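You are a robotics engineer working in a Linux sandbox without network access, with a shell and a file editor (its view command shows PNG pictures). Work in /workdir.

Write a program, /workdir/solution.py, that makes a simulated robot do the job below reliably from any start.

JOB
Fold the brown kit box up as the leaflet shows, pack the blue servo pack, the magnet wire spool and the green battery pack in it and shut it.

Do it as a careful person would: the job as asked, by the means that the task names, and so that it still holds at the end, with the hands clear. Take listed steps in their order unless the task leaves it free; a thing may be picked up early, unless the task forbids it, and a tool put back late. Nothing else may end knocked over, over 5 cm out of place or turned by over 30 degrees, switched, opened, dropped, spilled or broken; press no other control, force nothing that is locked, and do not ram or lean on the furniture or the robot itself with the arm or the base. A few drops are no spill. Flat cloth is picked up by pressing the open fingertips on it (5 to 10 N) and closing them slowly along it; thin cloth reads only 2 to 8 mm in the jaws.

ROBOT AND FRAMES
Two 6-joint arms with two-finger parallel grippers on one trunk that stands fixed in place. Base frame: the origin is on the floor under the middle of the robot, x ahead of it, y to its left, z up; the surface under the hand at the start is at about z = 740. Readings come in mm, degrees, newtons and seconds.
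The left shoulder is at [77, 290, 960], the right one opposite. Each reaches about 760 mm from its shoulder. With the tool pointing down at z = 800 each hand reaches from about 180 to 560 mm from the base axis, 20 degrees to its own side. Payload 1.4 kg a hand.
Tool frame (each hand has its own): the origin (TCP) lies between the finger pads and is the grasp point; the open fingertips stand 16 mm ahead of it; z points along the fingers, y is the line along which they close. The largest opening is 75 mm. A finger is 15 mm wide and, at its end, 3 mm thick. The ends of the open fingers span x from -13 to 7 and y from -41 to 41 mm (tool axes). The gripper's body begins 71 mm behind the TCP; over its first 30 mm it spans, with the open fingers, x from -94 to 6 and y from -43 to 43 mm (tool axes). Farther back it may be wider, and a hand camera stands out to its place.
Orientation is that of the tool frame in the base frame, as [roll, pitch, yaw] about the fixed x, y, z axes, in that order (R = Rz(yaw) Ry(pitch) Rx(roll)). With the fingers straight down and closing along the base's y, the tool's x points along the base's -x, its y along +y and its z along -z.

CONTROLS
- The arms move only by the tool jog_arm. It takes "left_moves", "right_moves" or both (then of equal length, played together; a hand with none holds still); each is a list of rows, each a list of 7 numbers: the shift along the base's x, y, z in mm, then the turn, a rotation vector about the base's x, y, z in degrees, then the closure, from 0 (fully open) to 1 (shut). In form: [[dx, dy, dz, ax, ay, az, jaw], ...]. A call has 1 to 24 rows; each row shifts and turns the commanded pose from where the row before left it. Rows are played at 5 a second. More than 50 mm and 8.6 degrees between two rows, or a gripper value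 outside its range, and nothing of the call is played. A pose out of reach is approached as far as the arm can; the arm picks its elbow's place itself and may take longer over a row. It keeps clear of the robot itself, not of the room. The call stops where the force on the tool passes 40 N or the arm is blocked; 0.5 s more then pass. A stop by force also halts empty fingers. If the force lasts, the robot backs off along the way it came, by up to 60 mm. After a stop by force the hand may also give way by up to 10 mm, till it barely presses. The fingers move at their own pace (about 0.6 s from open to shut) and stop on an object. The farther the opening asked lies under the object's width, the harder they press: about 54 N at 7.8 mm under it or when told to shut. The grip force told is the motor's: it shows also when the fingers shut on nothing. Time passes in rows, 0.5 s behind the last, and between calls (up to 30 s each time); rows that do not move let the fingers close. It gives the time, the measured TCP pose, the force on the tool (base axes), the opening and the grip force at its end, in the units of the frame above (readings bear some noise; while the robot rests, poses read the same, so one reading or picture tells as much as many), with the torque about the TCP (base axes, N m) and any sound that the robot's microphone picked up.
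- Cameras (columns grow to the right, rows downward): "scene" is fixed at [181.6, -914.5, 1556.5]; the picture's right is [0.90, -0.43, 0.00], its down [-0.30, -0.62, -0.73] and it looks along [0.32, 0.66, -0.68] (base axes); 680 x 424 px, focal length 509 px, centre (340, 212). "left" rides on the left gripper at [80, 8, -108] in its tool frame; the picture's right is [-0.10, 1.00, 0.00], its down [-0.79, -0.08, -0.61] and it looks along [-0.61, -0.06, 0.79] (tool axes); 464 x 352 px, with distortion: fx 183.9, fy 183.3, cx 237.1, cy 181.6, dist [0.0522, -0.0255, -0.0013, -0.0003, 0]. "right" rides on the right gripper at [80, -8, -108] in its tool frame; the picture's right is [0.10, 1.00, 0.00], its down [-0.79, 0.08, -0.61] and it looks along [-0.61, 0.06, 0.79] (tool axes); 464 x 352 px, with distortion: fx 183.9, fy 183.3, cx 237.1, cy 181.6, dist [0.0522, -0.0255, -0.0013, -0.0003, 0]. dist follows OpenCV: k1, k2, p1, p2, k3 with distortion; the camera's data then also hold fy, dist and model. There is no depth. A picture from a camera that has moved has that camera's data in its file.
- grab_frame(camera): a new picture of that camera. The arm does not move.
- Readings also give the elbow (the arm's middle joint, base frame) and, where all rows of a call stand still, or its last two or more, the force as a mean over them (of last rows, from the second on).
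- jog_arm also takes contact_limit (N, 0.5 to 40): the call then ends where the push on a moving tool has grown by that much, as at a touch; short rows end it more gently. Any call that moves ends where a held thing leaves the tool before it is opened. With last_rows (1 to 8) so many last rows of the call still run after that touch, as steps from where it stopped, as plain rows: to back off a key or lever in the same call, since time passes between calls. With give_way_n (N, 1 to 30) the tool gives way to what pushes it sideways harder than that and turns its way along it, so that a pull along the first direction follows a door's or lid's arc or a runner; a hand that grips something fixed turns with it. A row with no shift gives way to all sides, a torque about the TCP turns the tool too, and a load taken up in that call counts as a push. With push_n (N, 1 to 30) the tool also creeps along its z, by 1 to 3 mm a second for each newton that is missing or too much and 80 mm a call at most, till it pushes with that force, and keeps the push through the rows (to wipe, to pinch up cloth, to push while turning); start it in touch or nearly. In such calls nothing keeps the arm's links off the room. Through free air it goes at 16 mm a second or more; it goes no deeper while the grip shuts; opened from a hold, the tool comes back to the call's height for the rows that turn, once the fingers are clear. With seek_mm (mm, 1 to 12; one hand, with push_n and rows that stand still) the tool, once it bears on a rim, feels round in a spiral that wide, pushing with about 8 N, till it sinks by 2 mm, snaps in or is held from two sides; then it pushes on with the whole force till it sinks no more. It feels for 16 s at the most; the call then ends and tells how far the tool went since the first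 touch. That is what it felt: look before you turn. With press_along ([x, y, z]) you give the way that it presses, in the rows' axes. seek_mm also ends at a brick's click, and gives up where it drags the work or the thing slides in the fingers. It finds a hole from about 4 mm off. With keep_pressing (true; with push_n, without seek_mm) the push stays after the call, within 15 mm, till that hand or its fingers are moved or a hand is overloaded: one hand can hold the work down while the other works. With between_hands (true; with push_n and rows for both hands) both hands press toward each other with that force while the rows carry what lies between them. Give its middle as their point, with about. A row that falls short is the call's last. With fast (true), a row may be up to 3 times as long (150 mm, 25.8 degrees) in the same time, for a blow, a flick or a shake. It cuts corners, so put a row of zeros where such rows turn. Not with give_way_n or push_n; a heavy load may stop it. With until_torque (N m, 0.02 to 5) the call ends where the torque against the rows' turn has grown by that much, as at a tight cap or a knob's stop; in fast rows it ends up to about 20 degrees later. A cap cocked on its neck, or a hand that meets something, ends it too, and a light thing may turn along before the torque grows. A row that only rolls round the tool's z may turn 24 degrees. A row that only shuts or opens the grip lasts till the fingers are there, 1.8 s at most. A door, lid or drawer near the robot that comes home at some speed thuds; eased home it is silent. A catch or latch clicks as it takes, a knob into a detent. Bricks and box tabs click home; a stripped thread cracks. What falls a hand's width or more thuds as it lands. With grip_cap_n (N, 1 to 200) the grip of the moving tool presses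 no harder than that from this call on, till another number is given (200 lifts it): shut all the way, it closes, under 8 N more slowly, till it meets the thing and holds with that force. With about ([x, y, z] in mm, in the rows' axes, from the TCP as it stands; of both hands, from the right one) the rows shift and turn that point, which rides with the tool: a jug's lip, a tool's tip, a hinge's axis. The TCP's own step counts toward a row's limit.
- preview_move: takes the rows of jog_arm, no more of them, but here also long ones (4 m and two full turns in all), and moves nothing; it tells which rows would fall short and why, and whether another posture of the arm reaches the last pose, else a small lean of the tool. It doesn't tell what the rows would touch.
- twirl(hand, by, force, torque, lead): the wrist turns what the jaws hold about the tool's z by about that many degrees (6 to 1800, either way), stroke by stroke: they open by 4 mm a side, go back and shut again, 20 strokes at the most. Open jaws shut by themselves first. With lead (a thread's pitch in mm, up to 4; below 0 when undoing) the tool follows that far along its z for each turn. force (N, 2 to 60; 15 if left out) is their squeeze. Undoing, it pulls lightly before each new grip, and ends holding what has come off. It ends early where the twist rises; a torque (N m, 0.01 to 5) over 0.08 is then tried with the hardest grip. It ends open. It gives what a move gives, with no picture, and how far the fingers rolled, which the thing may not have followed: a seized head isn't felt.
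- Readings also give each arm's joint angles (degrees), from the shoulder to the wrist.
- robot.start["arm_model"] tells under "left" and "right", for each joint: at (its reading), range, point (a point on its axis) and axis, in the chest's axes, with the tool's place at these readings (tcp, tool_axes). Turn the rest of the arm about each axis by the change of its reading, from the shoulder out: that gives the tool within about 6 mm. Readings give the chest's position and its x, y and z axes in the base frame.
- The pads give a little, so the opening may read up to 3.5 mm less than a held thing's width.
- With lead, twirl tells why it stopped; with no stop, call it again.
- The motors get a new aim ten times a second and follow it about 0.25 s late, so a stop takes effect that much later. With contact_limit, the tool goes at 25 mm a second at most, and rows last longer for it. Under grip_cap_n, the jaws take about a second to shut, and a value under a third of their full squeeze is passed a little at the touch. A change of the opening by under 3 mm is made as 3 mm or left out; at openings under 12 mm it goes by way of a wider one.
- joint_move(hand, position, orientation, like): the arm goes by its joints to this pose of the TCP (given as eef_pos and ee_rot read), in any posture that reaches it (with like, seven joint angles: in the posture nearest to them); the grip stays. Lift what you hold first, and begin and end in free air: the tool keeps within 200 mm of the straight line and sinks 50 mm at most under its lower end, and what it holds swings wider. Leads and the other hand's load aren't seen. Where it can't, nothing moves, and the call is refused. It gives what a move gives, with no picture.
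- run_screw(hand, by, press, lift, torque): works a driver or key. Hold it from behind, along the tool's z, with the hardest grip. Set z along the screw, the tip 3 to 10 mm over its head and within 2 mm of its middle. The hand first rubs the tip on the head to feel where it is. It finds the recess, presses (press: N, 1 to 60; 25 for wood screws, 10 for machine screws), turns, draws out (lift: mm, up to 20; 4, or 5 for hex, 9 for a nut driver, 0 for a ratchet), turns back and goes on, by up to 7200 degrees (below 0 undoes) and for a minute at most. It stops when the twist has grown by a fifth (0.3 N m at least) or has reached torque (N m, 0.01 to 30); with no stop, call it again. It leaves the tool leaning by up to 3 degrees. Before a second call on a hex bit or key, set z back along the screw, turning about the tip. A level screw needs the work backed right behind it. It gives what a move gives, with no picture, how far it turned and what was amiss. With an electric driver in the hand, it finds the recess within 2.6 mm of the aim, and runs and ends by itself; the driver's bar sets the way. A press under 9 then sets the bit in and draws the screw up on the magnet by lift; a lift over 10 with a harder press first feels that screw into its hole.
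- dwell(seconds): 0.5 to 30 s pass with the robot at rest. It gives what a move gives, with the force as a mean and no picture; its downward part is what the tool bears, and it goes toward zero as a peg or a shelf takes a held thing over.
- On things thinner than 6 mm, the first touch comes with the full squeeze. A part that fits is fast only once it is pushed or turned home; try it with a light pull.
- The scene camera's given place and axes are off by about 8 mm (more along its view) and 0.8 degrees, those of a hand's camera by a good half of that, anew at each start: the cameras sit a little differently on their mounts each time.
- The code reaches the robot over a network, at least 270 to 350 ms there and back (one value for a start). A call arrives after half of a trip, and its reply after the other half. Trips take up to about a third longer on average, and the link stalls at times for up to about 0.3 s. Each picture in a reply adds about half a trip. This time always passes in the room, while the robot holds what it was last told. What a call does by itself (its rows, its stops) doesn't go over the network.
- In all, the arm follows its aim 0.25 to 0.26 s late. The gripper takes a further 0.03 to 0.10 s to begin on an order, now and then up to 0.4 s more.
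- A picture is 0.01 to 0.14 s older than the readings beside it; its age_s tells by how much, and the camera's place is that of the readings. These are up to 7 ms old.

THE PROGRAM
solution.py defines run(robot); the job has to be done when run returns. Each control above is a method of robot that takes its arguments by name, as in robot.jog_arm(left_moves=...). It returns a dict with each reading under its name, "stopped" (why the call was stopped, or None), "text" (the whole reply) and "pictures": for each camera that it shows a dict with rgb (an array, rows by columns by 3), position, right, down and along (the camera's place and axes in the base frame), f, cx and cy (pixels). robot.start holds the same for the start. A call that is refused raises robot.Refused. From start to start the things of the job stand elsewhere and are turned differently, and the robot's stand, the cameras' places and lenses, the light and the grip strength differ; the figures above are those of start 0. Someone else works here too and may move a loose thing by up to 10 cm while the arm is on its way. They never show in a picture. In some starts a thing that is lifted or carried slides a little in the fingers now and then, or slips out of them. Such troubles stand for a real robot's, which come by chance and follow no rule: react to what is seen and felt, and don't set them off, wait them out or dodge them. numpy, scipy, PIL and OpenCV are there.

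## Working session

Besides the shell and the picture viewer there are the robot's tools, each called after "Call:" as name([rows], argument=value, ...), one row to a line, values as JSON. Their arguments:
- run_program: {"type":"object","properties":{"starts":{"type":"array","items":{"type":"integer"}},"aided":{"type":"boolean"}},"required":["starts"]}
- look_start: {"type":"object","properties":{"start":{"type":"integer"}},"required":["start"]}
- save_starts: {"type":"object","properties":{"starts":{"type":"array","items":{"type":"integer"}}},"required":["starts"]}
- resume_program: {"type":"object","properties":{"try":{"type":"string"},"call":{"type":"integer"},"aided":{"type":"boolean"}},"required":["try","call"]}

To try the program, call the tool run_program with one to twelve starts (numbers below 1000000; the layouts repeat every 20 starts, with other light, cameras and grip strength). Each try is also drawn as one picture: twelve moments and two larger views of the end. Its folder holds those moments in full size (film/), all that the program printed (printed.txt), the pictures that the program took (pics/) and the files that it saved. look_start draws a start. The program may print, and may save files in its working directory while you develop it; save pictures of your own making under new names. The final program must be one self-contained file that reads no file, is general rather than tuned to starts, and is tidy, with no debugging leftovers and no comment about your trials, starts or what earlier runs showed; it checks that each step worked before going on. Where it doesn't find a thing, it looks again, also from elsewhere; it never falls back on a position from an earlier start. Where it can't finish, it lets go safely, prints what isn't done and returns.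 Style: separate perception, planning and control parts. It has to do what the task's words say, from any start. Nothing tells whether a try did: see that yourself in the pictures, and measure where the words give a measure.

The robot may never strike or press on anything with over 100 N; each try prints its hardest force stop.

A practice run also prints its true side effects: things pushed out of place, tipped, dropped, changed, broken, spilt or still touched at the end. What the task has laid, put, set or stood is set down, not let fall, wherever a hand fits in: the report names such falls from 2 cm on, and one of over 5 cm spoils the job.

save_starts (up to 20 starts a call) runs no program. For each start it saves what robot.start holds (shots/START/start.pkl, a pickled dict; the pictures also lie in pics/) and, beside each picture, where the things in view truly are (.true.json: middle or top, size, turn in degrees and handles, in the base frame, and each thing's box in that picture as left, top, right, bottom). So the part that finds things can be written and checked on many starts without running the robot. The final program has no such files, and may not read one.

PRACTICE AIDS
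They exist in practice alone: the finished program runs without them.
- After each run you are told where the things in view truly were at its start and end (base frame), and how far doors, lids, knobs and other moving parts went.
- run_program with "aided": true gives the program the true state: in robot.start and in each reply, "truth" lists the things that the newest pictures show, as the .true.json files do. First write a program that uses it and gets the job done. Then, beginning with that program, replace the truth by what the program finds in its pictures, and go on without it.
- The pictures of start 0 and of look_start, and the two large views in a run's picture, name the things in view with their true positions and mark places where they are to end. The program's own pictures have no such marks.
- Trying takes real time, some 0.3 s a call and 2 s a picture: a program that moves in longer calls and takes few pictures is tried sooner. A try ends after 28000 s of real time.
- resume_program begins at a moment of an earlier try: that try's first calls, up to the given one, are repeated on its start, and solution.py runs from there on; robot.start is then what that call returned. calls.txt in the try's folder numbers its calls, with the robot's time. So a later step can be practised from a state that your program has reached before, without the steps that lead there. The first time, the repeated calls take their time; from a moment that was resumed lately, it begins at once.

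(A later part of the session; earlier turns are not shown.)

```bash
cd /workdir && cat src/e2_steps.py
```

```text
# =====================================================================================================
# Planning: the poses of the steps, in the box frame
# =====================================================================================================

@dataclass(frozen=True)
class Crease(Step):
    """A crease that is folded from the flat.  spot is its middle, out points along the flap.  Card springs back,
    so once it rests above steep it is bent to overfold, and has to come to rest at enough."""
    panel: str
    spot: np.ndarray
    out: np.ndarray
    length: float
    half_span: float
    overfold: float
    enough: float
    steep: float = 34.0
    light_grip: float = 11.0
    firm_grip: float = 16.0

    @property
    def ranges(self):
        return (-self.half_span, 0, self.half_span, 1), (-28, 0, 28, 7)

    @property
    def along(self):
        return np.cross(Z, self.out)

    def radial(self, angle):
        return self.out * cos(angle) + Z * sin(angle)

    def normal(self, angle):
        return Z * cos(angle) - self.out * sin(angle)

    def pose(self, facing, slide, roll, inside, lean, gap, force=None):
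        """The jaws across the crease, the inner fingertip on the card, the hand leant the way that the flap folds."""
        axes = turn(self.out, roll) @ tool_axes(heading(self.along) + facing)
        place = self.spot - inside * self.out + scaled(self.along, slide) + CARD * Z
        return Pose(place, turn(-self.along, lean) @ axes, finger_point(axes, -self.out, gap), gap, force)

    def poses(self, *values):
        inside = FULL_GAP - 8 - self.length
        return [self.pose(*values, inside, 0, FULL_GAP).raised(HOVER), self.pose(*values, inside, 0, FULL_GAP, -24 * Z - 6 * self.out),
                self.pose(*values, 10, 40, 50, -22 * Z - 6 * self.out), self.pose(*values, inside + 10, 47, 25, -14 * Z)]


PAD_REACH = 40.0    # how far up a finger the edge of a flap may lie


def planting(c, start):
    """How far inside a crease the fingertip is planted, for the jaws to span a flap that stands at this angle."""
    rise = c.length * sin(start)
    span = np.sqrt((FULL_GAP - 8) ** 2 - rise ** 2 + min(rise, PAD_REACH) ** 2)
    return min(span - max(c.length * cos(start), 0) - CARD * sin(start), c.length)


def lifting_path(c, inside, start, steep):
    """Angles, leans and openings that lift a flap between a planted fingertip and the other finger's pad, with its
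    edge sticking to the pad, until the hand can lean no farther or the flap stands steep to the jaws."""
    angle = np.arange(start, 170.0)
    x, z = inside + c.length * cos(angle), c.length * sin(angle)
    held = min(z[0], PAD_REACH)
    gap = np.sqrt(np.maximum(x * x + z * z - held ** 2, 1))
    lean = np.degrees(np.arctan2(z, x) - np.arctan2(held, gap))
    count = max(np.argmax((lean > 45) | (angle - lean > steep) | (angle > c.overfold)), 1)
    return angle[:count], lean[:count], gap[:count]


def bending_path(c, inside, start, first_lean):
    """The same for pushing a steep flap over by closing the jaws."""
    angle = np.linspace(start, c.overfold, 40)
    lean = np.interp(angle, (start, (start + c.overfold) / 2), (first_lean, 42))
    between = angle - lean
    on_pad = inside * cos(lean) + c.length * cos(between) + CARD * sin(between)
    on_tip = (inside * sin(angle) + CARD) / np.maximum(sin(between), 0.3)
    return angle, lean, np.minimum.accumulate(np.where(between < 90, on_pad, on_tip))


def in_rows(path, pace):
    """A path's values at even steps of so many degrees or mm."""
    _, leans, gaps = path
    way = np.cumsum(np.maximum(np.diff(leans, prepend=leans[0]), -np.diff(gaps, prepend=gaps[0]))) / pace
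    return [[np.interp(step, way, values) for values in path] for step in np.linspace(0, way[-1], int(way[-1]) + 2)[1:]]


class Pinch:
    """One stroke on a flap that stands at the angle start.  A fingertip is planted inside the crease, and the other
    finger lifts the flap's edge as the jaws close and the hand leans; a flap that is steep enough is then pushed
    right over.  Its paths list angle, lean and opening."""

    def __init__(self, c, start, inside=None):
        self.crease, self.low, bend = c, start < 22, start > c.steep
        self.inside = inside or (12 if start < 8 else planting(c, start))
        lifting = lifting_path(c, self.inside, start, 55 if bend else 70)
        self.first, self.lifting = [path[0] for path in lifting], in_rows(lifting, 7)
        self.bending = in_rows(bending_path(c, self.inside, *self.lifting[-1][:2]), 4) if bend else []
        self.rest = max(sprung_back((self.lifting + self.bending)[-1][0]), start)


def sprung_back(angle):
    """Where a crease comes to rest after it was bent to an angle."""
    return 0.6 * (angle - 13)


EAR_OVERFOLD, EAR_ENOUGH = 166.0, 83.0


@dataclass(frozen=True)
class Ear(Step):
    """An ear of a standing side wall; side and end tell at which corner of the box."""
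    panel: str
    side: int
    end: int
    kinds, ranges = (90, -90), ((0, 0, 45, 10),)

    @property
    def wall(self):
        return PANELS[self.panel].parent

    @property
    def hands(self):
        return ("left",) if self.end > 0 else ("right",)

    def pose(self, facing, head_start, angle, wall=86.0, gap=0.0):
        """The ear between the fingers.  The hand may begin turned ahead of the ear, to spare its wrist."""
        sense = self.side * self.end
        tilt = turn(self.side * Y, 90 - wall)
        away = self.end * facing > 0
        place = vec(0, self.end * 71.2, 29) + apply(turn(Z, sense * angle), self.end * (42 if away else 50) * Y)
        axes = tool_axes(facing + sense * np.maximum(min(angle, 158), head_start))
        return Pose(vec(self.side * 84, 0, 0) + apply(tilt, place), tilt @ axes, FINGERTIP, gap)

    def astride(self, facing, head_start, start, wall=86.0):
        """The open fingers on both sides of an ear that stands at the angle start."""
        pose = self.pose(facing, head_start, start, 88, 32 + 0.45 * np.max(head_start - start, initial=0))
        pose.place = self.pose(facing, head_start, start, wall).place + self.side * 2 * X
        return pose

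    def poses(self, *values):
        return [self.astride(*values, 0).raised(HOVER)] + [self.pose(*values, angle) for angle in (0, 45, 75, 105, 135, EAR_OVERFOLD)]


HOOKED = 48.0    # with so much curl, the inner wall can be pressed down from above


def radial(angle):
    """Along a panel at the front that stands at this angle."""
    return vec(0, cos(angle), sin(angle))


@dataclass(frozen=True)
class Front(Step):
    """A stroke on the front wall, which rests at the angle wall, and on the inner wall; curl is the sum of the two
    folds between them.  A lean above 0 takes the hand's top out of the box."""
    wall: float
    curl: float
    ranges = (-10, 0, 10, 4), (-20, 0, 20, 10)

    @staticmethod
    def corner(wall):
        return vec(0, 74.5, CARD / 2) + 49.2 * radial(wall)

    @classmethod
    def edge(cls, wall, curl):
        return cls.corner(wall) + 6.6 * radial(wall + 0.3 * curl) + 45.7 * radial(wall + curl)

    @staticmethod
    def hand(values, tip, side, lean, gap, force=None):
        """With the tip of its finger on this side along y at a place; for side 0, with the middle between the tips."""
        facing, slide, roll = values
        axes = turn(Y, roll) @ tool_axes(facing)
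        return Pose(tip + scaled(X, slide), turn(-X, lean) @ axes, finger_point(axes, side * Y, gap), gap, force)

    def ready(self, values):
        """Just short of the card."""
        raise NotImplementedError

    def path(self, values):
        raise NotImplementedError

    def hover(self, values):
        return self.ready(values).raised(max(self.edge(self.wall, self.curl)[2] + 30, HOVER))

    def poses(self, *values):
        path = self.path(values)
        return [self.hover(values), self.ready(values), *path[::-(len(path) // 3 + 1)]]


class Peeling(Front):
    """The outer finger's pad lifts the inner wall's edge off the table by friction."""

    def pose(self, values, wall, clear=0.0):
        tip = (self.edge(wall, wall / 2) - CARD / 2 * Z) * vec(1, 1, 0.85) + clear * Y
        return self.hand(values, tip, 1, 14, 30, -np.interp(wall, (0, 8, 20, 46), (11, 9, 4.5, 2)) * Y * (clear == 0) - 3 * Z * (wall == 0))

    def ready(self, values):
        return self.pose(values, 0, 10)

    def path(self, values):
        return [self.pose(values, wall) for wall in range(4, 50, 4)]


class Raising(Front):
    """The shut fingers push the wall square: a straight one near its edge, a hooked one at its corner."""

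    def pose(self, values, wall, clear=0.0):
        if self.curl > HOOKED:
            end, angle, push = self.corner(wall), wall, np.interp(wall, (20, 86), (3, 7.5))
        else:
            end, angle, push = self.edge(wall, self.curl + 8), wall + self.curl + 8, 2.8
        slope = max(angle, 68)
        tip = end - min(12, end[2] - 3) * radial(slope) + 4.3 * radial(slope - 90) + clear * Y
        force = push * radial(angle + 90) - 2.5 * ramp(angle, 65, 20) * radial(angle)
        return self.hand(values, tip, 0, 42, 0, force * (clear == 0))

    def ready(self, values):
        return self.pose(values, self.wall - 6 * (self.curl < HOOKED), 20)

    def path(self, values):
        return [self.pose(values, wall) for wall in np.linspace(self.wall + 9, 90, 8)]


class Hooking(Front):
    """The inner wall is gripped, and turned far inward while the front wall is laid on the table."""

    def pose(self, values, wall, angle, gap=0.0, force=None):
        tip = self.edge(wall, angle - wall) - 21 * radial(angle) - 6 * cos(values[0]) * X
        return self.hand(values, tip, 0, np.clip(90 - angle, -46, 44), gap, force)

    def astride(self, values):
        return self.pose(values, self.wall, self.wall + self.curl, 42)

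    def ready(self, values):
        return self.astride(values).backed(40)

    def path(self, values):
        steps = (self.wall, min(self.wall, 12), 2), (self.wall + self.curl, 85, 136), (0, 6, 10)
        rows = zip(*[np.interp(np.linspace(0, 1, 22), (0, 0.4, 1), column) for column in steps])
        return [self.pose(values, wall, angle, 0, -press * Z) for wall, angle, press in rows]


class Tucking(Front):
    """The inner fingertip presses the hooked inner wall over the ears and down against them, while the outer finger
    backs the front wall."""
    # the angles of inner and front wall, the tip's way from the edge, lean, opening, force inward and downward
    course = vec((135, 60, 13, 42, 52, 1, 1), (158, 66, 12, 42, 49, 1.5, 2.8), (175, 73, 11, 40, 45, 2, 3.6),
                 (191, 80, 11, 28, 42, 2.5, 4.2), (211, 85, 10, 14, 38, 1.6, 6.5), (234, 88, 9, 3, 30, 1, 5),
                 (252, 90, 9, 0, 22, 1, 4), (270, 90, 9, 0, 9, 1, 4))

    def pose(self, values, angle, clear=0.0):
        wall, inset, lean, gap, inward, downward = (np.interp(angle, self.course[:, 0], column) for column in self.course.T[1:])
        wall = max(min(wall, angle - self.curl), self.wall)
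        tip = self.edge(wall, angle - wall) - inset * radial(angle) - (CARD / 2 + clear) * radial(angle + 90)
        return self.hand(values, tip, -1, lean, max(gap, 54 * (clear > 0)), -(inward * Y + downward * Z) * (clear == 0))

    def ready(self, values):
        return self.pose(values, self.wall + self.curl, 18)

    def path(self, values):
        return [self.pose(values, angle) for angle in np.arange(270, min(self.wall + self.curl, 200), -11)[::-1]]

    def latching(self, values):
        """As the shut jaws lean inward, they drag the inner wall down past the front wall."""
        return self.hand(values, vec(0, 66.5, 15), -1, -25, 22, -14 * Z)

    def poses(self, *values):
        return [*super().poses(*values), self.latching(values), self.hand(values, vec(0, 82, 95), 0, 12, 70)]


def front_stroke(wall, curl):
    """What is to be done next to a front wall that rests so."""
    if curl > HOOKED:
        return Tucking(wall, curl) if wall > np.interp(curl, (72, 85), (12, 38)) else Raising(wall, curl)
    if wall + curl > 34:
        return Hooking(wall, curl)
    return Raising(wall, curl) if Front.edge(wall, curl)[2] > 18 else Peeling(wall, curl)


class Lid(Step):
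    """The back wall and the lid.  angle is the sum of their folds; the back wall stops at a right angle."""
    hands, ranges = ("right",), ((-35, 0, 35, 4),)

    @staticmethod
    def radial(angle):
        return vec(0, -cos(angle), sin(angle))

    @staticmethod
    def normal(angle):
        return vec(0, sin(angle), cos(angle))

    def corner(self, angle):
        wall = min(max(angle - 8, 0.8 * angle), 90)
        return vec(0, -74.5, CARD / 2) + 49.2 * self.radial(wall) + 139 * self.radial(angle)

    def lifting(self, values, angle, flap, shut=True):
        """The creased flap between the jaws.  The hand stays upright until the flap is, too."""
        facing, slide = values
        width = 24 * max(cos(angle + flap), 0)
        place = self.corner(angle) + 16 * self.radial(angle + flap) - width / 2 * Y + scaled(X, slide)
        force = (1.0 * self.normal(angle) + 3.0 * self.radial(angle)) * (angle > 0)
        return Pose(place, turn(-X, np.clip(angle + flap - 90, 0, 24)) @ tool_axes(facing), FINGERTIP, 0 if shut else width + 28, force)

    def pushing(self, values, angle, clear=0.0):
        """The lid's front corner between the open jaws, with the hind finger on its outside."""
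        facing, slide = values
        lean, overlap, gap = (np.interp(angle, (52, 110, 156), steps) for steps in ((-38, -30, -16), (25, 25, 48), (75, 75, 68)))
        axes = turn(-X, lean) @ tool_axes(facing)
        place = self.corner(angle) - overlap * self.radial(max(angle, 52)) - (CARD / 2 + clear) * self.normal(max(angle, 52))
        return Pose(place + scaled(X, slide), axes, finger_point(axes, -Y, gap), gap, 1.5 * self.normal(angle) * (clear == 0))

    def tucking(self, values, angle, flap, down, lift, force):
        """The fore finger on the flap, this far down from its crease, and the hind finger by lift above the lid."""
        facing, slide = values
        corner = self.corner(angle)
        fore = corner + down * self.radial(angle + flap) - CARD / 2 * self.normal(angle + flap)
        span = fore - (corner - 44 * self.radial(angle) - (CARD / 2 + lift) * self.normal(angle))
        axes = turn(-X, np.degrees(np.arctan2(-span[2], span[1]))) @ tool_axes(facing)
        return Pose(fore + scaled(X, slide), axes, finger_point(axes, Y, norm(span)), norm(span), force)

    def tucking_path(self, values, flap):
        """From a flap that rests at this angle to one that has its edge behind the front wall."""
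        return [self.tucking(values, angle, bend, down, lift, vec(0, -push, -press)) for angle, bend, down, lift, push, press in (
            (134, flap, 29, 0, 0, 1), (140, flap + 12, 30, 5, 0, 1.5), (146, (flap + 105) / 2, 31, 5, 1, 1.5), (152, 88, 32, 4, 1.5, 1.5),
            (156, 98, 33, 2, 2, 1), (159, 102, 33, 0, 2, 1), (162, 104, 28, -2, 2, 2), (166, 102, 20, -3, 1.5, 2))]

    def pressing(self, values, angle, force=ZERO):
        facing, slide = values
        axes = turn(X, 8) @ tool_axes(facing)
        place = self.corner(angle) - 40 * self.radial(angle) - CARD / 2 * self.normal(angle)
        return Pose(place + scaled(X, slide), axes, finger_point(axes, -Y, 60), 60, 2 * self.normal(angle) + force)


class LidLifting(Lid):
    def poses(self, *values):
        return [self.lifting(values, 0, 47, False).raised(HOVER), self.lifting(values, 0, 47), self.lifting(values, 56, 47)]


class LidRaising(Lid):
    def poses(self, *values):
        return [self.pushing(values, 20, 15).backed(60), self.pushing(values, 20, 15), self.pushing(values, 108)]


class LidShutting(Lid):
    def poses(self, *values):
        return [self.pushing(values, 42, 15).backed(60), self.pushing(values, 42, 15), self.pushing(values, 110),
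                self.tucking(values, 159, 100, 33, 0, -2 * Y), self.pressing(values, 180)]


@dataclass(frozen=True)
class Hold(Step):
    """The shut fingers press the card down, within spread of a spot; the kind tells the spot's y."""
    kinds: tuple = field()
    spread: tuple
    force: float

    @property
    def ranges(self):
        return [(-s, 0, s, 3) for s in self.spread] + [(-170, 0, 170, 1), (-28, 0, 28, 4), (-28, 0, 28, 4)]

    def poses(self, spot, x, y, yaw, lean_x, lean_y):
        pose = Pose(scaled(X, x) + scaled(Y, spot + y) + CARD * Z, tool_axes(yaw, scaled(X, lean_x) + scaled(Y, lean_y)),
                    FINGERTIP, 0, -self.force * Z)
        return [pose.raised(HOVER), pose]


@dataclass(frozen=True)
class Tow(Step):
    """A standing flap is pinched, and the box slid from one frame to another.  The kind tells the flap's crease,
    its angle, and which way the hand faces."""
    kinds: tuple = field()
    start: Frame
    goal: Frame
    ranges = (-25, 0, 25, 3), (-25, 0, 25, 5)

    def grip(self, kind, slide, lean, shut=True):
        c, angle, facing = kind
        height = max(c.length * sin(angle) - 18, 12)
        face, edge = height * cos(angle) / sin(angle), c.length * cos(angle)
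        place = c.spot + (face + edge) / 2 * c.out + scaled(c.along, slide) + height * Z
        return Pose(place, tool_axes(heading(c.along) + facing) @ turn(Y, lean), FINGERTIP, 0 if shut else abs(edge - face) + 32)

    def poses(self, *values):
        astride = self.grip(*values, False)
        arrived = astride.moved(self.goal, self.start)
        return [astride.raised(HOVER), astride, arrived, arrived.raised(HOVER)]


@dataclass(frozen=True)
class Carry(Step):
    """A part is taken from one frame and set down near another, with a margin round it; the kind tells how the jaws
    are turned to it at either.  The hand leans about the line of closing, and at first a little across it."""
    part: Part
    source: Frame
    target: Frame
    leeway: tuple
    margin: float
    kinds: tuple = field()

    @property
    def ranges(self):
        along, across, turning = self.leeway
        spin = (-180, 0, 180, 0) if self.part.round else (-6, 0, 6, 3)
        return (-25, 0, 52, 8), (-7, 0, 7, 8), spin, (-along, 0, along, 6), (-across, 0, across, 6), (-turning, 0, turning, 4)

    def grip(self, place, yaw, lean, cross, gap):
        ahead = apply(turn(Z, yaw), -X)
        axes = turn(ahead, cross) @ tool_axes(yaw) @ turn(Y, -lean)
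        tips = place - scaled(ahead, 8 * np.tan(np.radians(lean - 25))) + scaled(Z, 4 + gap / 2 * np.abs(sin(cross)))
        return Pose(tips, axes, FINGERTIP, gap)

    def taking(self, kind, lean, cross, spin, *_):
        """In the source's frame."""
        return self.grip(ZERO, kind[0] + spin, lean, cross, min(self.part.span(kind[0]) + 24, FULL_GAP))

    def setting(self, kind, lean, _cross, _spin, x, y, yaw):
        """In the target's frame."""
        place = scaled(X, x) + scaled(Y, y)
        pose = self.grip(place, kind[1] + yaw, lean, 0 * lean, self.part.span(kind[0]) + 9)
        foot, out = self.part.outline()
        pose.load = place[..., None, :] + apply(turn(Z, yaw + kind[1] - kind[0])[..., None, :, :], foot + self.margin * out) + 10 * Z
        return pose

    def arrival(self, kind, *values):
        """The part's frame in the target's when it has been set down."""
        *_, x, y, yaw = values
        return Frame(vec(x, y, 0), float(yaw) + kind[1] - kind[0])

    def poses(self, *values):
        taking, setting = self.taking(*values).moved(self.source, self.target), self.setting(*values)
        return [taking.raised(HOVER), taking, setting.raised(HOVER + 8), setting]


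def plan_carry(site, part, source, berth):
    """The carry that takes a part to its berth, and its stance.  A part that is too far off or ill turned for that
    is first brought nearer."""
    def rated(carry, hands=None):
        return carry, choose(Site(site.chains, carry.target, site.slabs), carry, hands)

    across = ((0, 0), (0, 180)) if part.round else ((0, 0), (0, 180), (180, 0), (180, 180))
    direct = rated(Carry(part, source, berth, (4, 4, 60 if part.round else 6), 0, across))
    if direct[1].room > 6:
        return direct
    options = [direct]
    if room_to_slabs(site.slabs, berth.to_base(part.outline()[0] + 10 * Z)) < -4:
        middle = berth.carrying(part.berth.relative(Frame(CARD * Z, 0)))
        options.append(rated(Carry(part, source, middle, (48, 34, 90), 2, across)))
    for hand in HANDS:
        way = (source.origin - SHOULDER[hand]) * vec(1, 1, 0)
        nearer = Frame(source.origin - way * (1 - min(460 / norm(way), 0.9)), source.yaw)
        for facings in ((0, 180), (90, 270))[:2 - part.round]:
            options.append(rated(Carry(part, source, nearer, (60, 60, 60), 18, tuple((f, f) for f in facings)), [hand]))
    return max(options, key=lambda option: min(option[1].room, 16) - 9 * (option[0].kinds[0][0] == 90))
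```

Call:
resume_program(try="064_start12", call=161, aided=true)

```text
start 12: the program ran to its end; ended at 638 s after 96 calls; force stops 0; side effects: none; picture: runs/067_start12/film.png
truly, at the start (base frame, mm): brown kit box middle [298.0, 78.0, 741.0], turned -145.0 degrees; blue servo pack middle [551.0, 172.0, 752.0], turned 88.0 degrees; brown kit box inside top [299.0, 77.0, 743.0], turned -145.0 degrees; magnet wire spool middle [535.0, 24.0, 751.0], turned -67.0 degrees; green battery pack middle [553.0, -116.0, 751.0], turned 123.0 degrees; brown kit box right back ear middle [266.0, -65.0, 741.0], turned to 0.0 degrees (shut 90.0, open 0.0); brown kit box right lid wing middle [330.0, -139.0, 741.0], turned to 0.0 degrees (shut 90.0, open 0.0); brown kit box right side middle [209.0, 16.0, 741.0], turned to -0.0 degrees (shut 90.0, open 0.0); brown kit box back wall middle [355.0, -3.0, 741.0], turned to -0.0 degrees (shut 90.0, open 0.0); brown kit box lid middle [409.0, -80.0, 741.0], turned to 0.0 degrees (shut 90.0, open 0.0); brown kit box front wall middle [241.0, 160.0, 741.0], turned to -0.0 degrees (shut 90.0, open 0.0); brown kit box wall top middle [225.0, 183.0, 741.0], turned to -0.0 degrees (shut 90.0, open 0.0); brown kit box left front ear middle [329.0, 223.0, 741.0], turned to -0.0 degrees (shut 90.0, open 0.0); brown kit box inner wall middle [209.0, 205.0, 741.0], turned to 0.0 degrees (shut 90.0, open 0.0); brown kit box left side middle [387.0, 140.0, 741.0], turned to -0.0 degrees (shut 90.0, open 0.0); brown kit box right front ear middle [151.0, 99.0, 741.0], turned to -0.0 degrees (shut 90.0, open 0.0)
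truly, at the end (base frame, mm): brown kit box middle [344.0, 60.0, 741.0], turned 168.0 degrees; blue servo pack middle [551.0, 172.0, 752.0], turned 88.0 degrees; brown kit box inside top [344.0, 59.0, 743.0], turned 168.0 degrees; magnet wire spool middle [606.0, -34.0, 751.0], turned -57.0 degrees; green battery pack middle [555.0, -120.0, 751.0], turned 129.0 degrees; folded blue t-shirt middle [346.0, -350.0, 771.0], turned -89.0 degrees; red t-shirt middle [295.0, 402.0, 775.0], its own corners (two of the hem, then the upper outer ends) [[249.0, 396.0, 743.0], [290.0, 389.0, 741.0], [341.0, 330.0, 741.0], [275.0, 504.0, 741.0]], the middle of its top edge [348.0, 416.0, 747.0], 20% lying open; folded blue t-shirt middle [349.0, -346.0, 750.0], turned -91.0 degrees; brown kit box lid flap middle [286.0, -216.0, 742.0], turned to 0.1 degrees (shut 90.0, open 0.0); brown kit box inner wall middle [376.0, 212.0, 742.0], turned to -0.1 degrees (shut 90.0, open 0.0); brown kit box right front ear middle [304.0, 144.0, 769.0], turned to 85.0 degrees (shut 90.0, open 0.0); brown kit box wall top middle [371.0, 185.0, 742.0], turned to -0.1 degrees (shut 90.0, open 0.0); brown kit box front wall middle [365.0, 158.0, 742.0], turned to 0.3 degrees (shut 90.0, open 0.0); brown kit box left lid wing middle [400.0, -152.0, 742.0], turned to 0.1 degrees (shut 90.0, open 0.0); brown kit box lid middle [305.0, -129.0, 742.0], turned to -0.2 degrees (shut 90.0, open 0.0); blue tray middle [279.0, -570.0, 757.0], turned -90.0 degrees
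truly, parts that move: brown kit box right back ear turns from 90 (shut) to 0 (open) degrees: 0 at the start, 0 to 86 on the way, 85.7 at the end; brown kit box right lid wing turns from 90 (shut) to 0 (open) degrees: 0 at the start, 0 to 0.1 on the way, 0.1 at the end; brown kit box right side turns from 90 (shut) to 0 (open) degrees: -0 at the start, -0 to 85 on the way, 84.6 at the end; brown kit box back wall turns from 90 (shut) to 0 (open) degrees: -0 at the start, -0.2 to 0.4 on the way, 0.2 at the end; brown kit box lid turns from 90 (shut) to 0 (open) degrees: 0 at the start, -0.4 to 0.2 on the way, -0.2 at the end; brown kit box front wall turns from 90 (shut) to 0 (open) degrees: -0 at the start, -0 to 0.3 on the way, 0.3 at the end; brown kit box wall top turns from 90 (shut) to 0 (open) degrees: -0 at the start, -0.4 to -0 on the way, -0.1 at the end; brown kit box left front ear turns from 90 (shut) to 0 (open) degrees: -0 at the start, -0 to 83.8 on the way, 83.5 at the end
```

```bash
cd /workdir && cat src/f2_hands.py
```

```text
# =====================================================================================================
# Control: strokes on the card and on the parts.  Each begins and ends with the hand in the air above them.
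# =====================================================================================================

PRESS, INWARD = 17.0, 4.5
NO_CAP = 200


class Hands:
    def __init__(self, rig):
        self.rig = rig

    def press_down(self, arm, pose):
        arm.go(pose.raised(22)).move(pose.place, step=10).move(force=pose.push)
        self.rig.play()

    def withdraw(self, arm):
        arm.move(force=ZERO, torque=ZERO).shift(max(HOVER - arm.goal[2], 10) * Z)
        self.rig.play()

    def let_go(self, arm):
        """Open the jaws a little, wherever they are, and draw them up out of the work."""
        arm.take_up(None if arm.unsure else arm.command)
        arm.jaws(arm.width + 16).wait(3).shift(-20 * arm.attitude[:, 2], step=10)
        arm.shift(np.clip(HOVER + 15 - arm.goal[2], 20, 80) * Z, step=15)
        self.rig.play(grip_cap_n=NO_CAP)

    def plant(self, arm, pinch, values):
        """Set the inner fingertip down, and again with an allowance if it comes to stand too far off its spot; by a
        low flap, the outer one is set on the table.  Gives how far inside the crease it is aimed and stands."""
        c, (start, lean, gap), aim = pinch.crease, pinch.first, pinch.inside
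        wide = min(gap + CARD * sin(start) + 10, FULL_GAP)
        for attempt in range(3):
            landing = c.pose(*values, aim, lean - 2 * pinch.low, wide)
            arm.go(landing.raised(max(arm.goal[2], 12))).go(landing.raised(12)).go(landing, step=6).wait(1)
            arm.move(force=-PRESS * Z, torque=6 * pinch.low * wide * c.along, rows=3)
            self.rig.play(grip_cap_n=16)
            inside = (c.spot - arm.tip) @ c.out
            if abs(inside - pinch.inside) < 4.5 or attempt == 2:
                return aim, float(np.clip(inside, pinch.inside - 6, pinch.inside + 6))
            aim += np.clip(0.8 * (pinch.inside - inside), -12, 12)
            arm.move(force=ZERO, torque=ZERO, rows=2)

    def pinch_up(self, arm, pinch, values):
        def at(lean, gap, force=None):
            return c.pose(*values, aim, lean + slope * (1 - lean / 60), gap, force)

        rig, c = self.rig, pinch.crease
        aim, inside = self.plant(arm, pinch, values)
        pinch, push = Pinch(c, pinch.first[0], inside), -PRESS * Z - INWARD * c.out
        _, lean, gap = pinch.first
        slope = np.degrees(np.arcsin(arm.attitude[2, 1])) * np.sign(arm.attitude[:, 1] @ c.out) - lean
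        arm.move(axes=at(lean, gap).axes, force=push, torque=5.5 * pinch.low * gap * c.along, rows=1)
        arm.jaws(gap - 6).move(point=at(lean, gap).point, rows=4)
        rig.play()
        arm.move(torque=-330 * c.along, rows=1)
        for _, lean, gap in pinch.lifting:
            arm.go(at(lean, gap, push), gap=max(gap - 12, 0), rows=1)
        arm.wait(1)
        rig.play(grip_cap_n=c.light_grip)
        if pinch.bending:
            for _, lean, gap in pinch.bending:
                arm.go(at(lean, gap, -(PRESS + 4) * Z - 6.5 * c.out), gap=min(gap - 2, arm.gap), rows=1)
            arm.wait(8)
            rig.play(grip_cap_n=c.firm_grip)
        gap = min(inside + max(c.length * cos(pinch.rest), 0) + 14, FULL_GAP)
        arm.go(at(lean * 0.8, max(arm.width + 7, gap - 15), -9 * Z), torque=ZERO, rows=3)
        arm.go(at(6, gap).raised(8), rows=5).go(at(0, gap).raised(HOVER))
        rig.play(settle=True, grip_cap_n=NO_CAP)

    def tow(self, arm, tow, values):
        rig, frame = self.rig, arm.frame
        goal = Frame(tow.goal.origin + (frame.origin - tow.start.origin) * Z, tow.goal.yaw)
        astride = tow.grip(*values, False)
        arm.go(astride.raised(HOVER)).go(astride, step=14).go(tow.grip(*values), rows=3).wait(3)
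        rig.play(grip_cap_n=22)
        for share in np.linspace(0, 1, int(frame.apart(goal) / 10) + 3)[1:]:
            arm.frame = frame.toward(goal, share)
            arm.go(tow.grip(*values), rows=1)
        arm.wait(3).go(astride, rows=3).wait(1).go(astride.raised(HOVER))
        rig.play(settle=True, grip_cap_n=22)
        return goal

    def fold_ear(self, arm, ear, values, wall, start):
        """Take an ear between the fingers, turn it far past square, and bring it back.  Tells whether it stayed
        between them."""
        def at(angle, wall=86.0, gap=0.0):
            return ear.pose(*values, angle, wall, gap)

        rig, astride, angle = self.rig, ear.astride(*values, start, wall), max(float(values[1]), start)
        arm.go(astride.raised(60)).go(astride, step=14)
        arm.go(at((start + angle) / 2, 86, astride.gap / 3), rows=2).go(at(angle), rows=2).wait(3)
        rig.play(grip_cap_n=25)
        if arm.width > CARD / 3:
            for angle in np.linspace(angle, EAR_OVERFOLD, int((EAR_OVERFOLD - angle) / 7.5) + 2)[1:]:
                arm.go(at(angle), rows=1)
            arm.wait(4)
            for angle in np.linspace(EAR_OVERFOLD, 90, 10)[1:]:
                arm.go(at(angle), rows=1)
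            rig.play()
        held = arm.width > CARD / 3
        arm.go(at(angle, 85, 26), rows=2).wait(1).go(at(angle, 87, 26).raised(HOVER))
        rig.play(settle=True, grip_cap_n=NO_CAP)
        return held

    def follow(self, arm, poses, **options):
        """Pass through poses against springy card, adding to their force what it takes to keep up with them."""
        extra = ZERO
        for pose in poses:
            for _ in range(3):
                arm.go(pose, force=pose.push + extra, rows=2)
                self.rig.play(**options)
                miss = (pose.place - arm.tip) * vec(0, 1, 1)
                extra = np.clip(extra + 0.09 * miss, (0, -4, -8), (0, 3.5, 3.5))
                if norm(miss) < 8:
                    break

    def peel_front(self, arm, stroke, values):
        """Bend the flat front wall up by the inner wall's edge, far enough for that to stay off the table."""
        landing = stroke.ready(values)
        arm.go(landing.raised(14)).go(landing, step=6).go(stroke.pose(values, 0), rows=4).wait(2)
        for pose in stroke.path(values):
            arm.go(pose, rows=1)
        arm.wait(2).go(stroke.pose(values, 32, 20), step=12).go(stroke.pose(values, 24, 30).raised(HOVER))
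        self.rig.play(settle=True, grip_cap_n=NO_CAP)

    def raise_front(self, arm, stroke, values):
        beside = stroke.ready(values)
        arm.go(beside.raised(beside.place[2] + 20)).go(beside, step=8)
        self.follow(arm, stroke.path(values), grip_cap_n=20)
        for wall in (76, 64, 52, 40):
            arm.go(stroke.pose(values, wall, (90 - wall) / 3), rows=1)
        arm.shift(35 * Z)
        self.rig.play(settle=True, grip_cap_n=NO_CAP)

    def hook_front(self, arm, stroke, values):
        """Tells whether the inner wall was between the fingers."""
        rig, last = self.rig, stroke.astride(values)
        arm.go(stroke.ready(values)).go(last, step=10).move(gap=0, rows=3).wait(3)
        rig.play(grip_cap_n=26)
        held = arm.width > CARD / 3
        if held:
            for pose in stroke.path(values):
                arm.go(pose, torque=-20 * pose.push[2] * X, rows=1)
            arm.wait(4)
            rig.play()
            last = stroke.pose(values, 22, 88, 42)
            arm.go(last, gap=0, torque=ZERO, rows=10)
        arm.go(last, rows=3).wait(1).go(last.backed(45), step=15)
        rig.play(settle=True, grip_cap_n=26)
        return held

    def tuck_front(self, arm, stroke, values):
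        """Tells whether the tabs may have gone into their slots."""
        rig, (*_, latching, clear) = self.rig, stroke.poses(*values)
        arm.go(stroke.ready(values), step=12)
        self.follow(arm, stroke.path(values), grip_cap_n=30)
        arm.jaws(0).wait(3)
        rig.play(grip_cap_n=40)
        squeezed = 2 * CARD < arm.width < 5 * CARD
        if squeezed:
            arm.go(latching, gap=0, torque=1300 * X, rows=8).wait(3)
            rig.play()
        arm.jaws(40).move(force=ZERO, torque=ZERO, rows=2).go(stroke.hand(values, vec(0, 74, 22), 0, 0, 70)).go(clear, step=15)
        rig.play(settle=True, grip_cap_n=NO_CAP)
        return squeezed

    def lift_lid(self, arm, lid, values, flap):
        """Lift the lid by its flap, far enough for it to stay off the table."""
        rig, astride = self.rig, lid.lifting(values, 0, flap, False)
        arm.go(astride.raised(HOVER)).go(astride, step=14).go(lid.lifting(values, 0, flap), rows=3).wait(3)
        rig.play(grip_cap_n=18)
        for angle in range(4, 60, 4):
            arm.go(lid.lifting(values, angle, flap), rows=1)
        for angle in range(50, 19, -6):
            arm.go(lid.lifting(values, angle, flap), force=ZERO, rows=1)
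        rig.play()
        arm.jaws(60).wait(3).shift(50 * Z)
        rig.play(settle=True, grip_cap_n=NO_CAP)

    def push_lid(self, arm, lid, values, start, end):
        behind = lid.pushing(values, start - 4, 12)
        arm.go(behind.backed(60)).go(behind)
        for angle in np.linspace(start, end, int((end - start) / 5) + 2)[1:]:
            arm.go(lid.pushing(values, angle), rows=1)
        self.rig.play(grip_cap_n=NO_CAP)

    def raise_lid(self, arm, lid, values, start):
        """Push the lid from behind until the back wall is square, and let it come back."""
        self.push_lid(arm, lid, values, start, 108)
        arm.wait(2)
        for angle in range(101, 50, -7):
            arm.go(lid.pushing(values, angle), force=ZERO, rows=1)
        arm.go(lid.pushing(values, 48, 15)).go(lid.pushing(values, 48, 15).backed(70))
        self.rig.play(settle=True)

    def shut_lid(self, arm, lid, values, start, flap):
        """Push the lid over with one finger, guide its flap behind the front wall with the other, and press it home."""
        self.push_lid(arm, lid, values, start, 132)
        for pose in lid.tucking_path(values, flap):
            arm.go(pose, rows=3).wait(1)
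            self.rig.play()
        arm.go(lid.pressing(values, 170), rows=4).go(lid.pressing(values, 180, -3 * Z), rows=4).wait(2)
        self.rig.play()
        arm.move(force=Y - 8 * Z).wait(3)
        self.rig.play()
        arm.move(force=ZERO).shift(12 * Z).shift(70 * Z)
        self.rig.play(settle=True)

    def pick_up(self, arm, part, pose, span):
        """Tells whether the part is in the jaws; the arm's frame is the part's."""
        rig, sink = self.rig, (pose.gap - span) / 2 * abs(pose.axes[2, 1])
        arm.go(pose.raised(40)).go(pose, step=10).wait(1)
        rig.play()
        if arm.tip[2] < pose.place[2] + 11:
            arm.jaws(0).shift(-sink * Z, rows=4).wait(3)
            rig.play(grip_cap_n=45)
        if not span - 6 < arm.width < span + 4 or arm.gap:
            arm.jaws(pose.gap).wait(3).go(pose.raised(HOVER))
            rig.play(settle=True)
            return False
        arm.load = (part.outline()[0] - pose.place) @ pose.axes + pose.point
        arm.shift(20 * Z, step=10)
        rig.play()
        return True

    def set_down(self, arm, pose):
        arm.go(pose.raised(max(arm.goal[2], 18))).go(pose.raised(18), step=18).go(pose, step=6).move(force=-2.5 * Z).wait(2)
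        self.rig.play()
        arm.load = NOTHING
        arm.move(force=ZERO).wait(3).go(pose.raised(HOVER + 10), step=18)
        self.rig.play(settle=True)
```

```bash
cd /workdir && cat src/g_job.py
```

```text
# =====================================================================================================
# The job
# =====================================================================================================

SIDES = [Crease(name + " side", 84 * way * X, way * X, 49.5, 45, 164, 84, firm_grip=26) for name, way in (("far", 1), ("near", -1))]
WINGS = [Crease(name + " wing", vec(79.5 * way, -208, 0), way * X, 41.5, 18, 176, 84) for name, way in (("far", 1), ("near", -1))]
FLAP = Crease("flap", vec(0, -262.7, 0), -Y, 40, 35, 88, 37, steep=90)
FRONT = Crease("front wall", vec(0, 71.2, 0), Y, 50, 25, 90, 85)
EARS = [Ear("far back ear", 1, -1), Ear("near back ear", -1, -1), Ear("far front ear", 1, 1), Ear("near front ear", -1, 1)]
FRONT_FOLDS = "front wall", "wall top", "inner wall"
ROLLING = Peeling(0, 0), Raising(15, 3), Hooking(46, 5), Tucking(22, 64)
LIFTING, RAISING, SHUTTING = LidLifting(), LidRaising(), LidShutting()
EAR_HOLD, LID_HOLD = Hold((-180, 135), (40, 28), 16), Hold((16,), (35, 12), 13)
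FRONT_HOLD, TUCK_HOLD = Hold((-30,), (25, 12), 20), Hold((-180,), (40, 28), 16)

# How the folds may come out, as angle and doubt.
ROLLED = {"front wall": (90, 0), "wall top": (83, 0), "inner wall": (96, 0), "far side": (89.5, 0), "near side": (89.5, 0),
          "far front ear": (90, 0), "near front ear": (90, 0)}
CURLED = {"front wall": (24, 14), "wall top": (5, 8), "inner wall": (58, 16)}
UNROLLED = {"front wall": (45, 18), "wall top": (35, 16), "inner wall": (60, 16), "far side": (85, 4), "near side": (85, 4),
            "far front ear": (88, 8), "near front ear": (88, 8)}
SHUT = {"back wall": (90, 1), "lid": (87, 5), "flap": (90, 0), "far wing": (90, 0), "near wing": (90, 0)}
SPRUNG = {"back wall": (50, 12), "lid": (45, 12), "flap": (52, 8)}

SURVEY = [((400, 190, 140), -60, (-8, 8)), ((470, 90, 125), 10, (-22, 10)), ((350, 110, 130), -115, (5, -12))]
SEARCH = [((330, 170, 225), -15, (0, 0)), ((430, 90, 225), 0, (-15, 5)), ((350, 130, 225), -100, (0, 0)), ((330, 260, 215), 45, (0, 0))]


class Job:
    def __init__(self, robot):
        self.watch = Watch(robot)
        self.rig = Rig(robot, self.watch.chains)
        self.hands = Hands(self.rig)
        self.resting, self.holding = set(), set()
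        self.carried = None

    # ----- getting about -----

    def site(self, box=False, without=None):
        return Site(self.watch.chains, self.watch.frame, self.watch.slabs(box, without))

    def travel(self, arm, pose):
        self.resting.discard(arm)
        self.rig.travel(arm, pose, self.watch.slabs(without=self.carried and self.carried[0].part))

    def rest(self, *arms):
        for arm in arms:
            if arm in self.holding:
                self.holding.remove(arm)
                self.hands.withdraw(arm)
            if arm not in self.resting:
                position, axes = REST[arm.hand]
                self.travel(arm, Pose(position - TABLE_Z * Z, axes, ZERO, FULL_GAP).moved(BASE, arm.frame))
                self.resting.add(arm)

    def take(self, hand):
        """An arm to work with; the other one makes way unless it is holding the box."""
        arm, other = self.rig[hand], self.rig[other_hand(hand)]
        if other not in self.holding:
            self.rest(other)
        arm.frame = self.watch.frame
        return arm

    # ----- looking -----

    def go_to_lookout(self, arm, place, yaw, tilt):
        """The place is given for the left hand."""
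        side, arm.frame = vec(1, 1 if arm.hand == "left" else -1, 1), BASE
        self.travel(arm, Pose(place * side, tool_axes(side[1] * yaw, vec(*tilt, 0) * side), ZERO, FULL_GAP))

    def survey(self):
        watch, start = self.watch, self.rig.robot.start["pictures"]
        for attempt in range(3):
            self.rest(*self.rig.arms.values())
            scene, pictures = [Picture(start["scene"]), watch.grab("scene")], {}
            for hand in HANDS:
                arm = self.take(hand)
                pictures[hand] = [Picture(start[hand])] * (attempt == 0) + [watch.grab(hand)]
                for place, yaw, tilt in SURVEY:
                    self.go_to_lookout(arm, place + attempt * vec(-25, -20, 25), yaw, tilt)
                    pictures[hand].append(watch.grab(hand))
            found = watch.survey(scene, pictures)
            for arm in self.rig.arms.values():
                arm.take_up(arm.command)
            if found:
                return
        raise Failed("the blank was not found")

    def glance(self, arm, panels=()):
        frame = self.watch.see_box(arm.hand)
        arm.frame = frame or arm.frame
        return frame is not None and self.watch.sure_of(panels)

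    def inspect(self, arm, panels=()):
        """Look at the box and these folds from the places that promise to tell the most."""
        watch, numbers = self.watch, panel_numbers(*panels)
        spot = Shape(watch.angles).rim_points()[np.isin(RIMS.panel, numbers or [0])].mean(0)
        arm.frame, frame = watch.frame, watch.frame

        def doubt(pose):
            seen = watch.foresee(arm.hand, *pose.tool(frame))
            way = np.abs(arm.chain.joints(*pose.tool(frame)) - arm.q).max()
            return seen.doubts[numbers].sum() + seen.doubt_at(spot) + way / 60

        poses = viewpoints(self.site(box=True), arm.hand, spot, self.rig[other_hand(arm.hand)].balls)
        found = False
        for pose in sorted(poses, key=doubt)[:4]:
            self.travel(arm, pose.moved(frame, arm.frame))
            found |= self.glance(arm)
            if found and watch.sure_of(panels):
                break
        if not found:
            raise Failed("the box was lost from view")

    def look(self, arm, panels=()):
        if not self.glance(arm, panels):
            self.inspect(arm, panels)

    def search(self, part):
        """Look all over the table for a part."""
        for hand in HANDS:
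            arm = self.take(hand)
            for lookout in SEARCH:
                self.go_to_lookout(arm, *lookout)
                self.glance(arm)
                if self.watch.see_parts(hand, [part]):
                    return
        raise Failed("the %s was not found" % part.name)

    def approach(self, step, hover=None, panels=(), hands=None, avoid=(), box=False):
        """Plan a step and bring a hand above it; plan anew if the box turns out to lie elsewhere."""
        for holder in self.holding:
            hands, avoid = [other_hand(holder.hand)], holder.outlines
        for _ in range(4):
            planned = self.watch.frame
            stance = choose(self.site(box), step, hands, avoid)
            if stance.room < LEAST_ROOM:
                raise Stopped("there is no room for the hand")
            arm, pose = self.take(stance.hand), hover(stance.values) if hover else step.poses(*stance.values)[0]
            self.travel(arm, pose)
            if not self.glance(arm, panels):
                self.inspect(arm, panels)
                self.travel(arm, pose)
                self.glance(arm)
            if planned.apart(self.watch.frame) < 25:
                return arm, stance.values
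        raise Failed("the box doesn't stay in its place")

    # ----- placing and holding the box -----

    def make_room(self, steps, later=()):
        """Slide the box by one of its standing walls to where these steps can be done."""
        watch = self.watch
        walls = [c for c in (*SIDES, FRONT) if watch.angle(c.panel) > 30] or [FLAP] * int(watch.angle(FLAP.panel) > 30)
        for _ in range(4 if walls else 0):
            goal = choose_station(self.site(), Shape(watch.angles).rim_points()[RIMS.crease == 0][::3], steps, later)
            if goal is None:
                return
            self.rest(*self.holding)
            kinds = tuple((c, watch.angle(c.panel), facing) for c in walls for facing in (0, 180))
            for share in (1, 0.5, 0.25):
                tow = Tow(kinds, watch.frame, watch.frame.toward(goal, share))
                if choose(self.site(), tow).room > 0:
                    break
            arm, values = self.approach(tow)
            if tow.start.apart(watch.frame) < 25:
                watch.disturb(values[0][0].panel, 6)
                watch.drift, watch.frame = 10, self.hands.tow(arm, tow, values)
                self.look(arm)

    def steady(self, hold, step, later=()):
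        """See to it that one hand presses the box down, clear of where the other one has to work."""
        for holder in self.holding:
            free = choose(self.site(), step, [other_hand(holder.hand)], holder.outlines)
            if free.hand in step.hands and free.room > min(choose(self.site(), step).room - 4, FAIR_ROOM):
                return
        self.rest(*self.holding)
        plans = []
        for hand in step.hands:
            first, *others = [choose(self.site(), due, [hand]) for due in (step, *later) if hand in due.hands]
            others = [stance for stance in others if stance.room > FAIR_ROOM]
            balls = np.vstack([stance.balls for stance in (first, *others)])
            room = min(first.room, choose(self.site(box=True), hold, [other_hand(hand)], balls).room)
            plans.append((min(room, 16) + 4 * len(others), other_hand(hand), balls))
        _, hand, balls = max(plans, key=lambda plan: plan[0])
        arm, values = self.approach(hold, hands=[hand], avoid=balls, box=True)
        self.holding.add(arm)
        self.hands.press_down(arm, hold.poses(*values)[1])

    # ----- folding -----

    def crease(self, c, later=()):
        watch, arm = self.watch, None
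        for _ in range(12):
            if watch.angle(c.panel) >= c.enough:
                return
            self.rest(*self.holding)
            self.make_room([c], later)
            keep = arm and choose(self.site(), c, [arm.hand]).room > FAIR_ROOM
            arm, values = self.approach(c, hands=[arm.hand] if keep else None)
            start = max(watch.angle(c.panel), 0)
            pinch = Pinch(c, start)
            watch.expect({c.panel: (max(pinch.rest - 10, start), 22)})
            for ear in EARS:
                if ear.wall == c.panel:
                    watch.disturb(ear.panel, 12 if pinch.bending else 3)
            self.hands.pinch_up(arm, pinch, values)
            self.look(arm, [c.panel])
        if watch.angle(c.panel) < c.enough - 6:
            raise Failed("the %s is not folded" % c.panel)

    def fold_sides(self):
        """The handier side comes first, as the blank can then be slid by it.  If both are out of reach, the
        lid's flap is raised to serve for that."""
        rooms = {c.panel: choose(self.site(), c).room for c in (*SIDES, FLAP)}
        first, second = sorted(SIDES, key=lambda c: -rooms[c.panel])
        if rooms[first.panel] < min(rooms[FLAP.panel], 6):
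            self.crease(FLAP)
        self.crease(first, [second])
        self.crease(second, EARS)

    def fold_ear(self, ear, later):
        watch = self.watch
        for _ in range(3):
            if watch.angle(ear.panel) >= EAR_ENOUGH:
                return
            self.make_room([ear], later)
            self.steady(EAR_HOLD, ear, later[:1])
            start = watch.angle(ear.panel)
            arm, values = self.approach(ear, lambda values: ear.astride(*values, start).raised(HOVER), [ear.panel, ear.wall])
            start, wall = watch.angle(ear.panel), watch.angle(ear.wall)
            watch.expect({ear.panel: (start, 6), ear.wall: (wall - 4, 9)}, {ear.panel: (60, 18), ear.wall: (wall, 5)})
            if self.hands.fold_ear(arm, ear, values, wall, start):
                watch.expect({ear.panel: (85, 6), ear.wall: (wall, 4)})
            self.look(arm, [ear.panel])
        if watch.angle(ear.panel) < EAR_ENOUGH - 10:
            raise Failed("the %s is not folded" % ear.panel)

    def fold_ears(self):
        for number, ear in enumerate(EARS):
            self.fold_ear(ear, EARS[number + 1:])

    def front_stroke(self):
        wall, top, inner = map(self.watch.angle, FRONT_FOLDS)
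        return front_stroke(max(wall, 0), top + inner)

    def work_front(self, arm, stroke, values):
        watch, hands = self.watch, self.hands
        unchanged = {name: (watch.angle(name), 5) for name in FRONT_FOLDS}
        if isinstance(stroke, Peeling):
            watch.expect({**unchanged, "front wall": (12, 9)})
            hands.peel_front(arm, stroke, values)
        elif isinstance(stroke, Raising):
            watch.expect({**unchanged, "front wall": (42, 14)})
            hands.raise_front(arm, stroke, values)
        elif isinstance(stroke, Hooking):
            watch.expect(unchanged, CURLED)
            if hands.hook_front(arm, stroke, values):
                watch.expect(CURLED)
        else:
            watch.expect(UNROLLED)
            if hands.tuck_front(arm, stroke, values):
                watch.expect(UNROLLED, ROLLED)

    def roll_over(self):
        for _ in range(16):
            if sum(map(self.watch.angle, FRONT_FOLDS)) > 260:
                return
            self.make_room(ROLLING)
            planned = self.front_stroke()
            if isinstance(planned, Hooking):
                self.rest(*self.holding)
            elif isinstance(planned, Tucking):
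                self.steady(TUCK_HOLD, planned)
            else:
                self.steady(FRONT_HOLD, planned, [ROLLING[1]])
            arm, values = self.approach(planned, panels=["front wall"])
            stroke = self.front_stroke()
            if type(stroke) is type(planned):
                self.work_front(arm, stroke, values)
                self.look(arm, ["front wall"])
        raise Failed("the front wall's tabs are not in their slots")

    def fold_lid(self):
        self.crease(FLAP, WINGS)
        first, second = sorted(WINGS, key=lambda c: -choose(self.site(), c).room)
        self.crease(first, [second])
        self.crease(second, [LIFTING, RAISING])

    def lid_angle(self):
        return self.watch.angle("back wall") + self.watch.angle("lid")

    def approach_lid(self, lid):
        return self.approach(lid, lambda values: lid.pushing(values, max(self.lid_angle(), 14), 15).backed(70), ["back wall", "lid"])

    def raise_back_wall(self):
        watch = self.watch
        for _ in range(5):
            if self.lid_angle() > 33:
                return self.make_room([SHUTTING])
            self.make_room([LIFTING, RAISING] if self.lid_angle() < 11 else [RAISING], [SHUTTING])
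            self.steady(LID_HOLD, RAISING, [LIFTING])
            if self.lid_angle() < 11:
                arm, values = self.approach(LIFTING, panels=["flap"])
                watch.expect({"back wall": (15, 9), "lid": (4, 4), "flap": (watch.angle("flap"), 4)})
                self.hands.lift_lid(arm, LIFTING, values, watch.angle("flap"))
            else:
                arm, values = self.approach_lid(RAISING)
                start = self.lid_angle()
                watch.expect({"back wall": (35, 10), "lid": (5, 5)})
                self.hands.raise_lid(arm, RAISING, values, start)
            self.look(arm, ["back wall", "lid"])
        raise Failed("the back wall is not raised")

    # ----- packing and shutting -----

    def pack(self, part):
        watch = self.watch
        self.rest(*self.holding)
        for attempt in range(8):
            if watch.place_of(part) is None:
                self.search(part)
            place = watch.packed.get(part)
            if place and (part.like(place, part.berth).apart(part.berth) < 45 or attempt > 3):
                return
            source = watch.place_of(part)
            carry, stance = plan_carry(self.site(True, part), part, source, watch.frame.carrying(part.berth))
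            if stance.room < LEAST_ROOM:
                continue
            arm, taking = self.take(stance.hand), carry.taking(*stance.values)
            arm.frame = source
            self.travel(arm, taking.backed(45).raised(HOVER))
            seen = watch.see_parts(arm.hand, {part, *watch.places}).get(part)
            if seen is None:
                watch.note_part(part, None)
            elif source.apart(part.like(seen, source)) < 30:
                arm.frame = part.like(seen, source)
                self.carried = carry, arm.frame, taking
                if self.hands.pick_up(arm, part, taking, part.span(stance.values[0][0])):
                    self.deliver(arm, carry, stance.values)
                self.carried = None
        raise Failed("the %s is not in the box" % part.name)

    def deliver(self, arm, carry, values):
        watch, setting = self.watch, carry.setting(*values)
        berth, arm.frame = watch.frame.relative(carry.target), carry.target
        self.travel(arm, setting.raised(HOVER))
        if norm(berth.origin) < 70:
            self.look(arm)
            arm.frame = arm.frame.carrying(berth)
            if arm.frame.apart(carry.target) > 15:
                self.travel(arm, setting.raised(HOVER))
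        self.hands.set_down(arm, setting)
        watch.note_part(carry.part, arm.frame.carrying(carry.arrival(*values)))
        watch.see_parts(arm.hand, [carry.part])

    def shut(self):
        watch = self.watch
        for _ in range(4):
            self.make_room([SHUTTING])
            arm, values = self.approach_lid(SHUTTING)
            start, flap = self.lid_angle(), watch.angle("flap")
            watch.expect(SPRUNG, SHUT)
            self.hands.shut_lid(arm, SHUTTING, values, start, flap)
            self.look(arm, ["lid"])
            if self.lid_angle() > 172:
                return
        raise Failed("the lid doesn't stay shut")

    # ----- the whole -----

    def let_go(self):
        """Put back what is carried, and take the hands off the work.  Gives the arms that were at it."""
        busy = sorted(set(self.rig.arms.values()) - self.resting, key=lambda arm: (arm in self.holding, arm.hand))
        self.holding.clear()
        for arm in busy:
            if len(arm.load):
                carry, arm.frame, taking = self.carried
                if arm.width > min(carry.part.size) - 6:
                    self.travel(arm, taking.raised(HOVER))
                    self.hands.set_down(arm, taking)
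                arm.load, self.carried = NOTHING, None
                self.watch.note_part(carry.part, None)
                self.watch.see_parts(arm.hand, [carry.part])
            self.hands.let_go(arm)
        return busy

    def persist(self, step, *arguments):
        """Do a step; after a stop, let go, look at the box afresh and go on from how it is."""
        for attempt in range(4):
            try:
                if attempt:
                    busy = self.let_go()
                    if busy and self.watch.clutter:
                        self.watch.drift = 20
                        self.inspect(busy[0], self.watch.loose_panels())
                return step(*arguments)
            except Stopped as stop:
                trouble = stop
        raise Failed(trouble)

    def steps(self):
        return [("finding the things", self.survey), ("raising the sides", self.fold_sides), ("folding in the ears", self.fold_ears),
                ("rolling the front wall over", self.roll_over), ("folding the lid's flap and wings", self.fold_lid),
                ("raising the back wall", self.raise_back_wall), *[("packing the " + part.name, self.pack, part) for part in PARTS],
                ("shutting the lid", self.shut)]


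def run(robot):
    job = Job(robot)
    steps = job.steps()
    try:
        while steps:
            job.persist(*steps[0][1:])
            steps.pop(0)
    except Failed as trouble:
        print("Not done: %s.  Cause: %s." % (", ".join(step[0] for step in steps), trouble))
    try:
        if steps:
            job.let_go()
        job.rest(*job.rig.arms.values())
    except Stopped as stop:
        print("The hands are not back at rest: %s." % stop)
```

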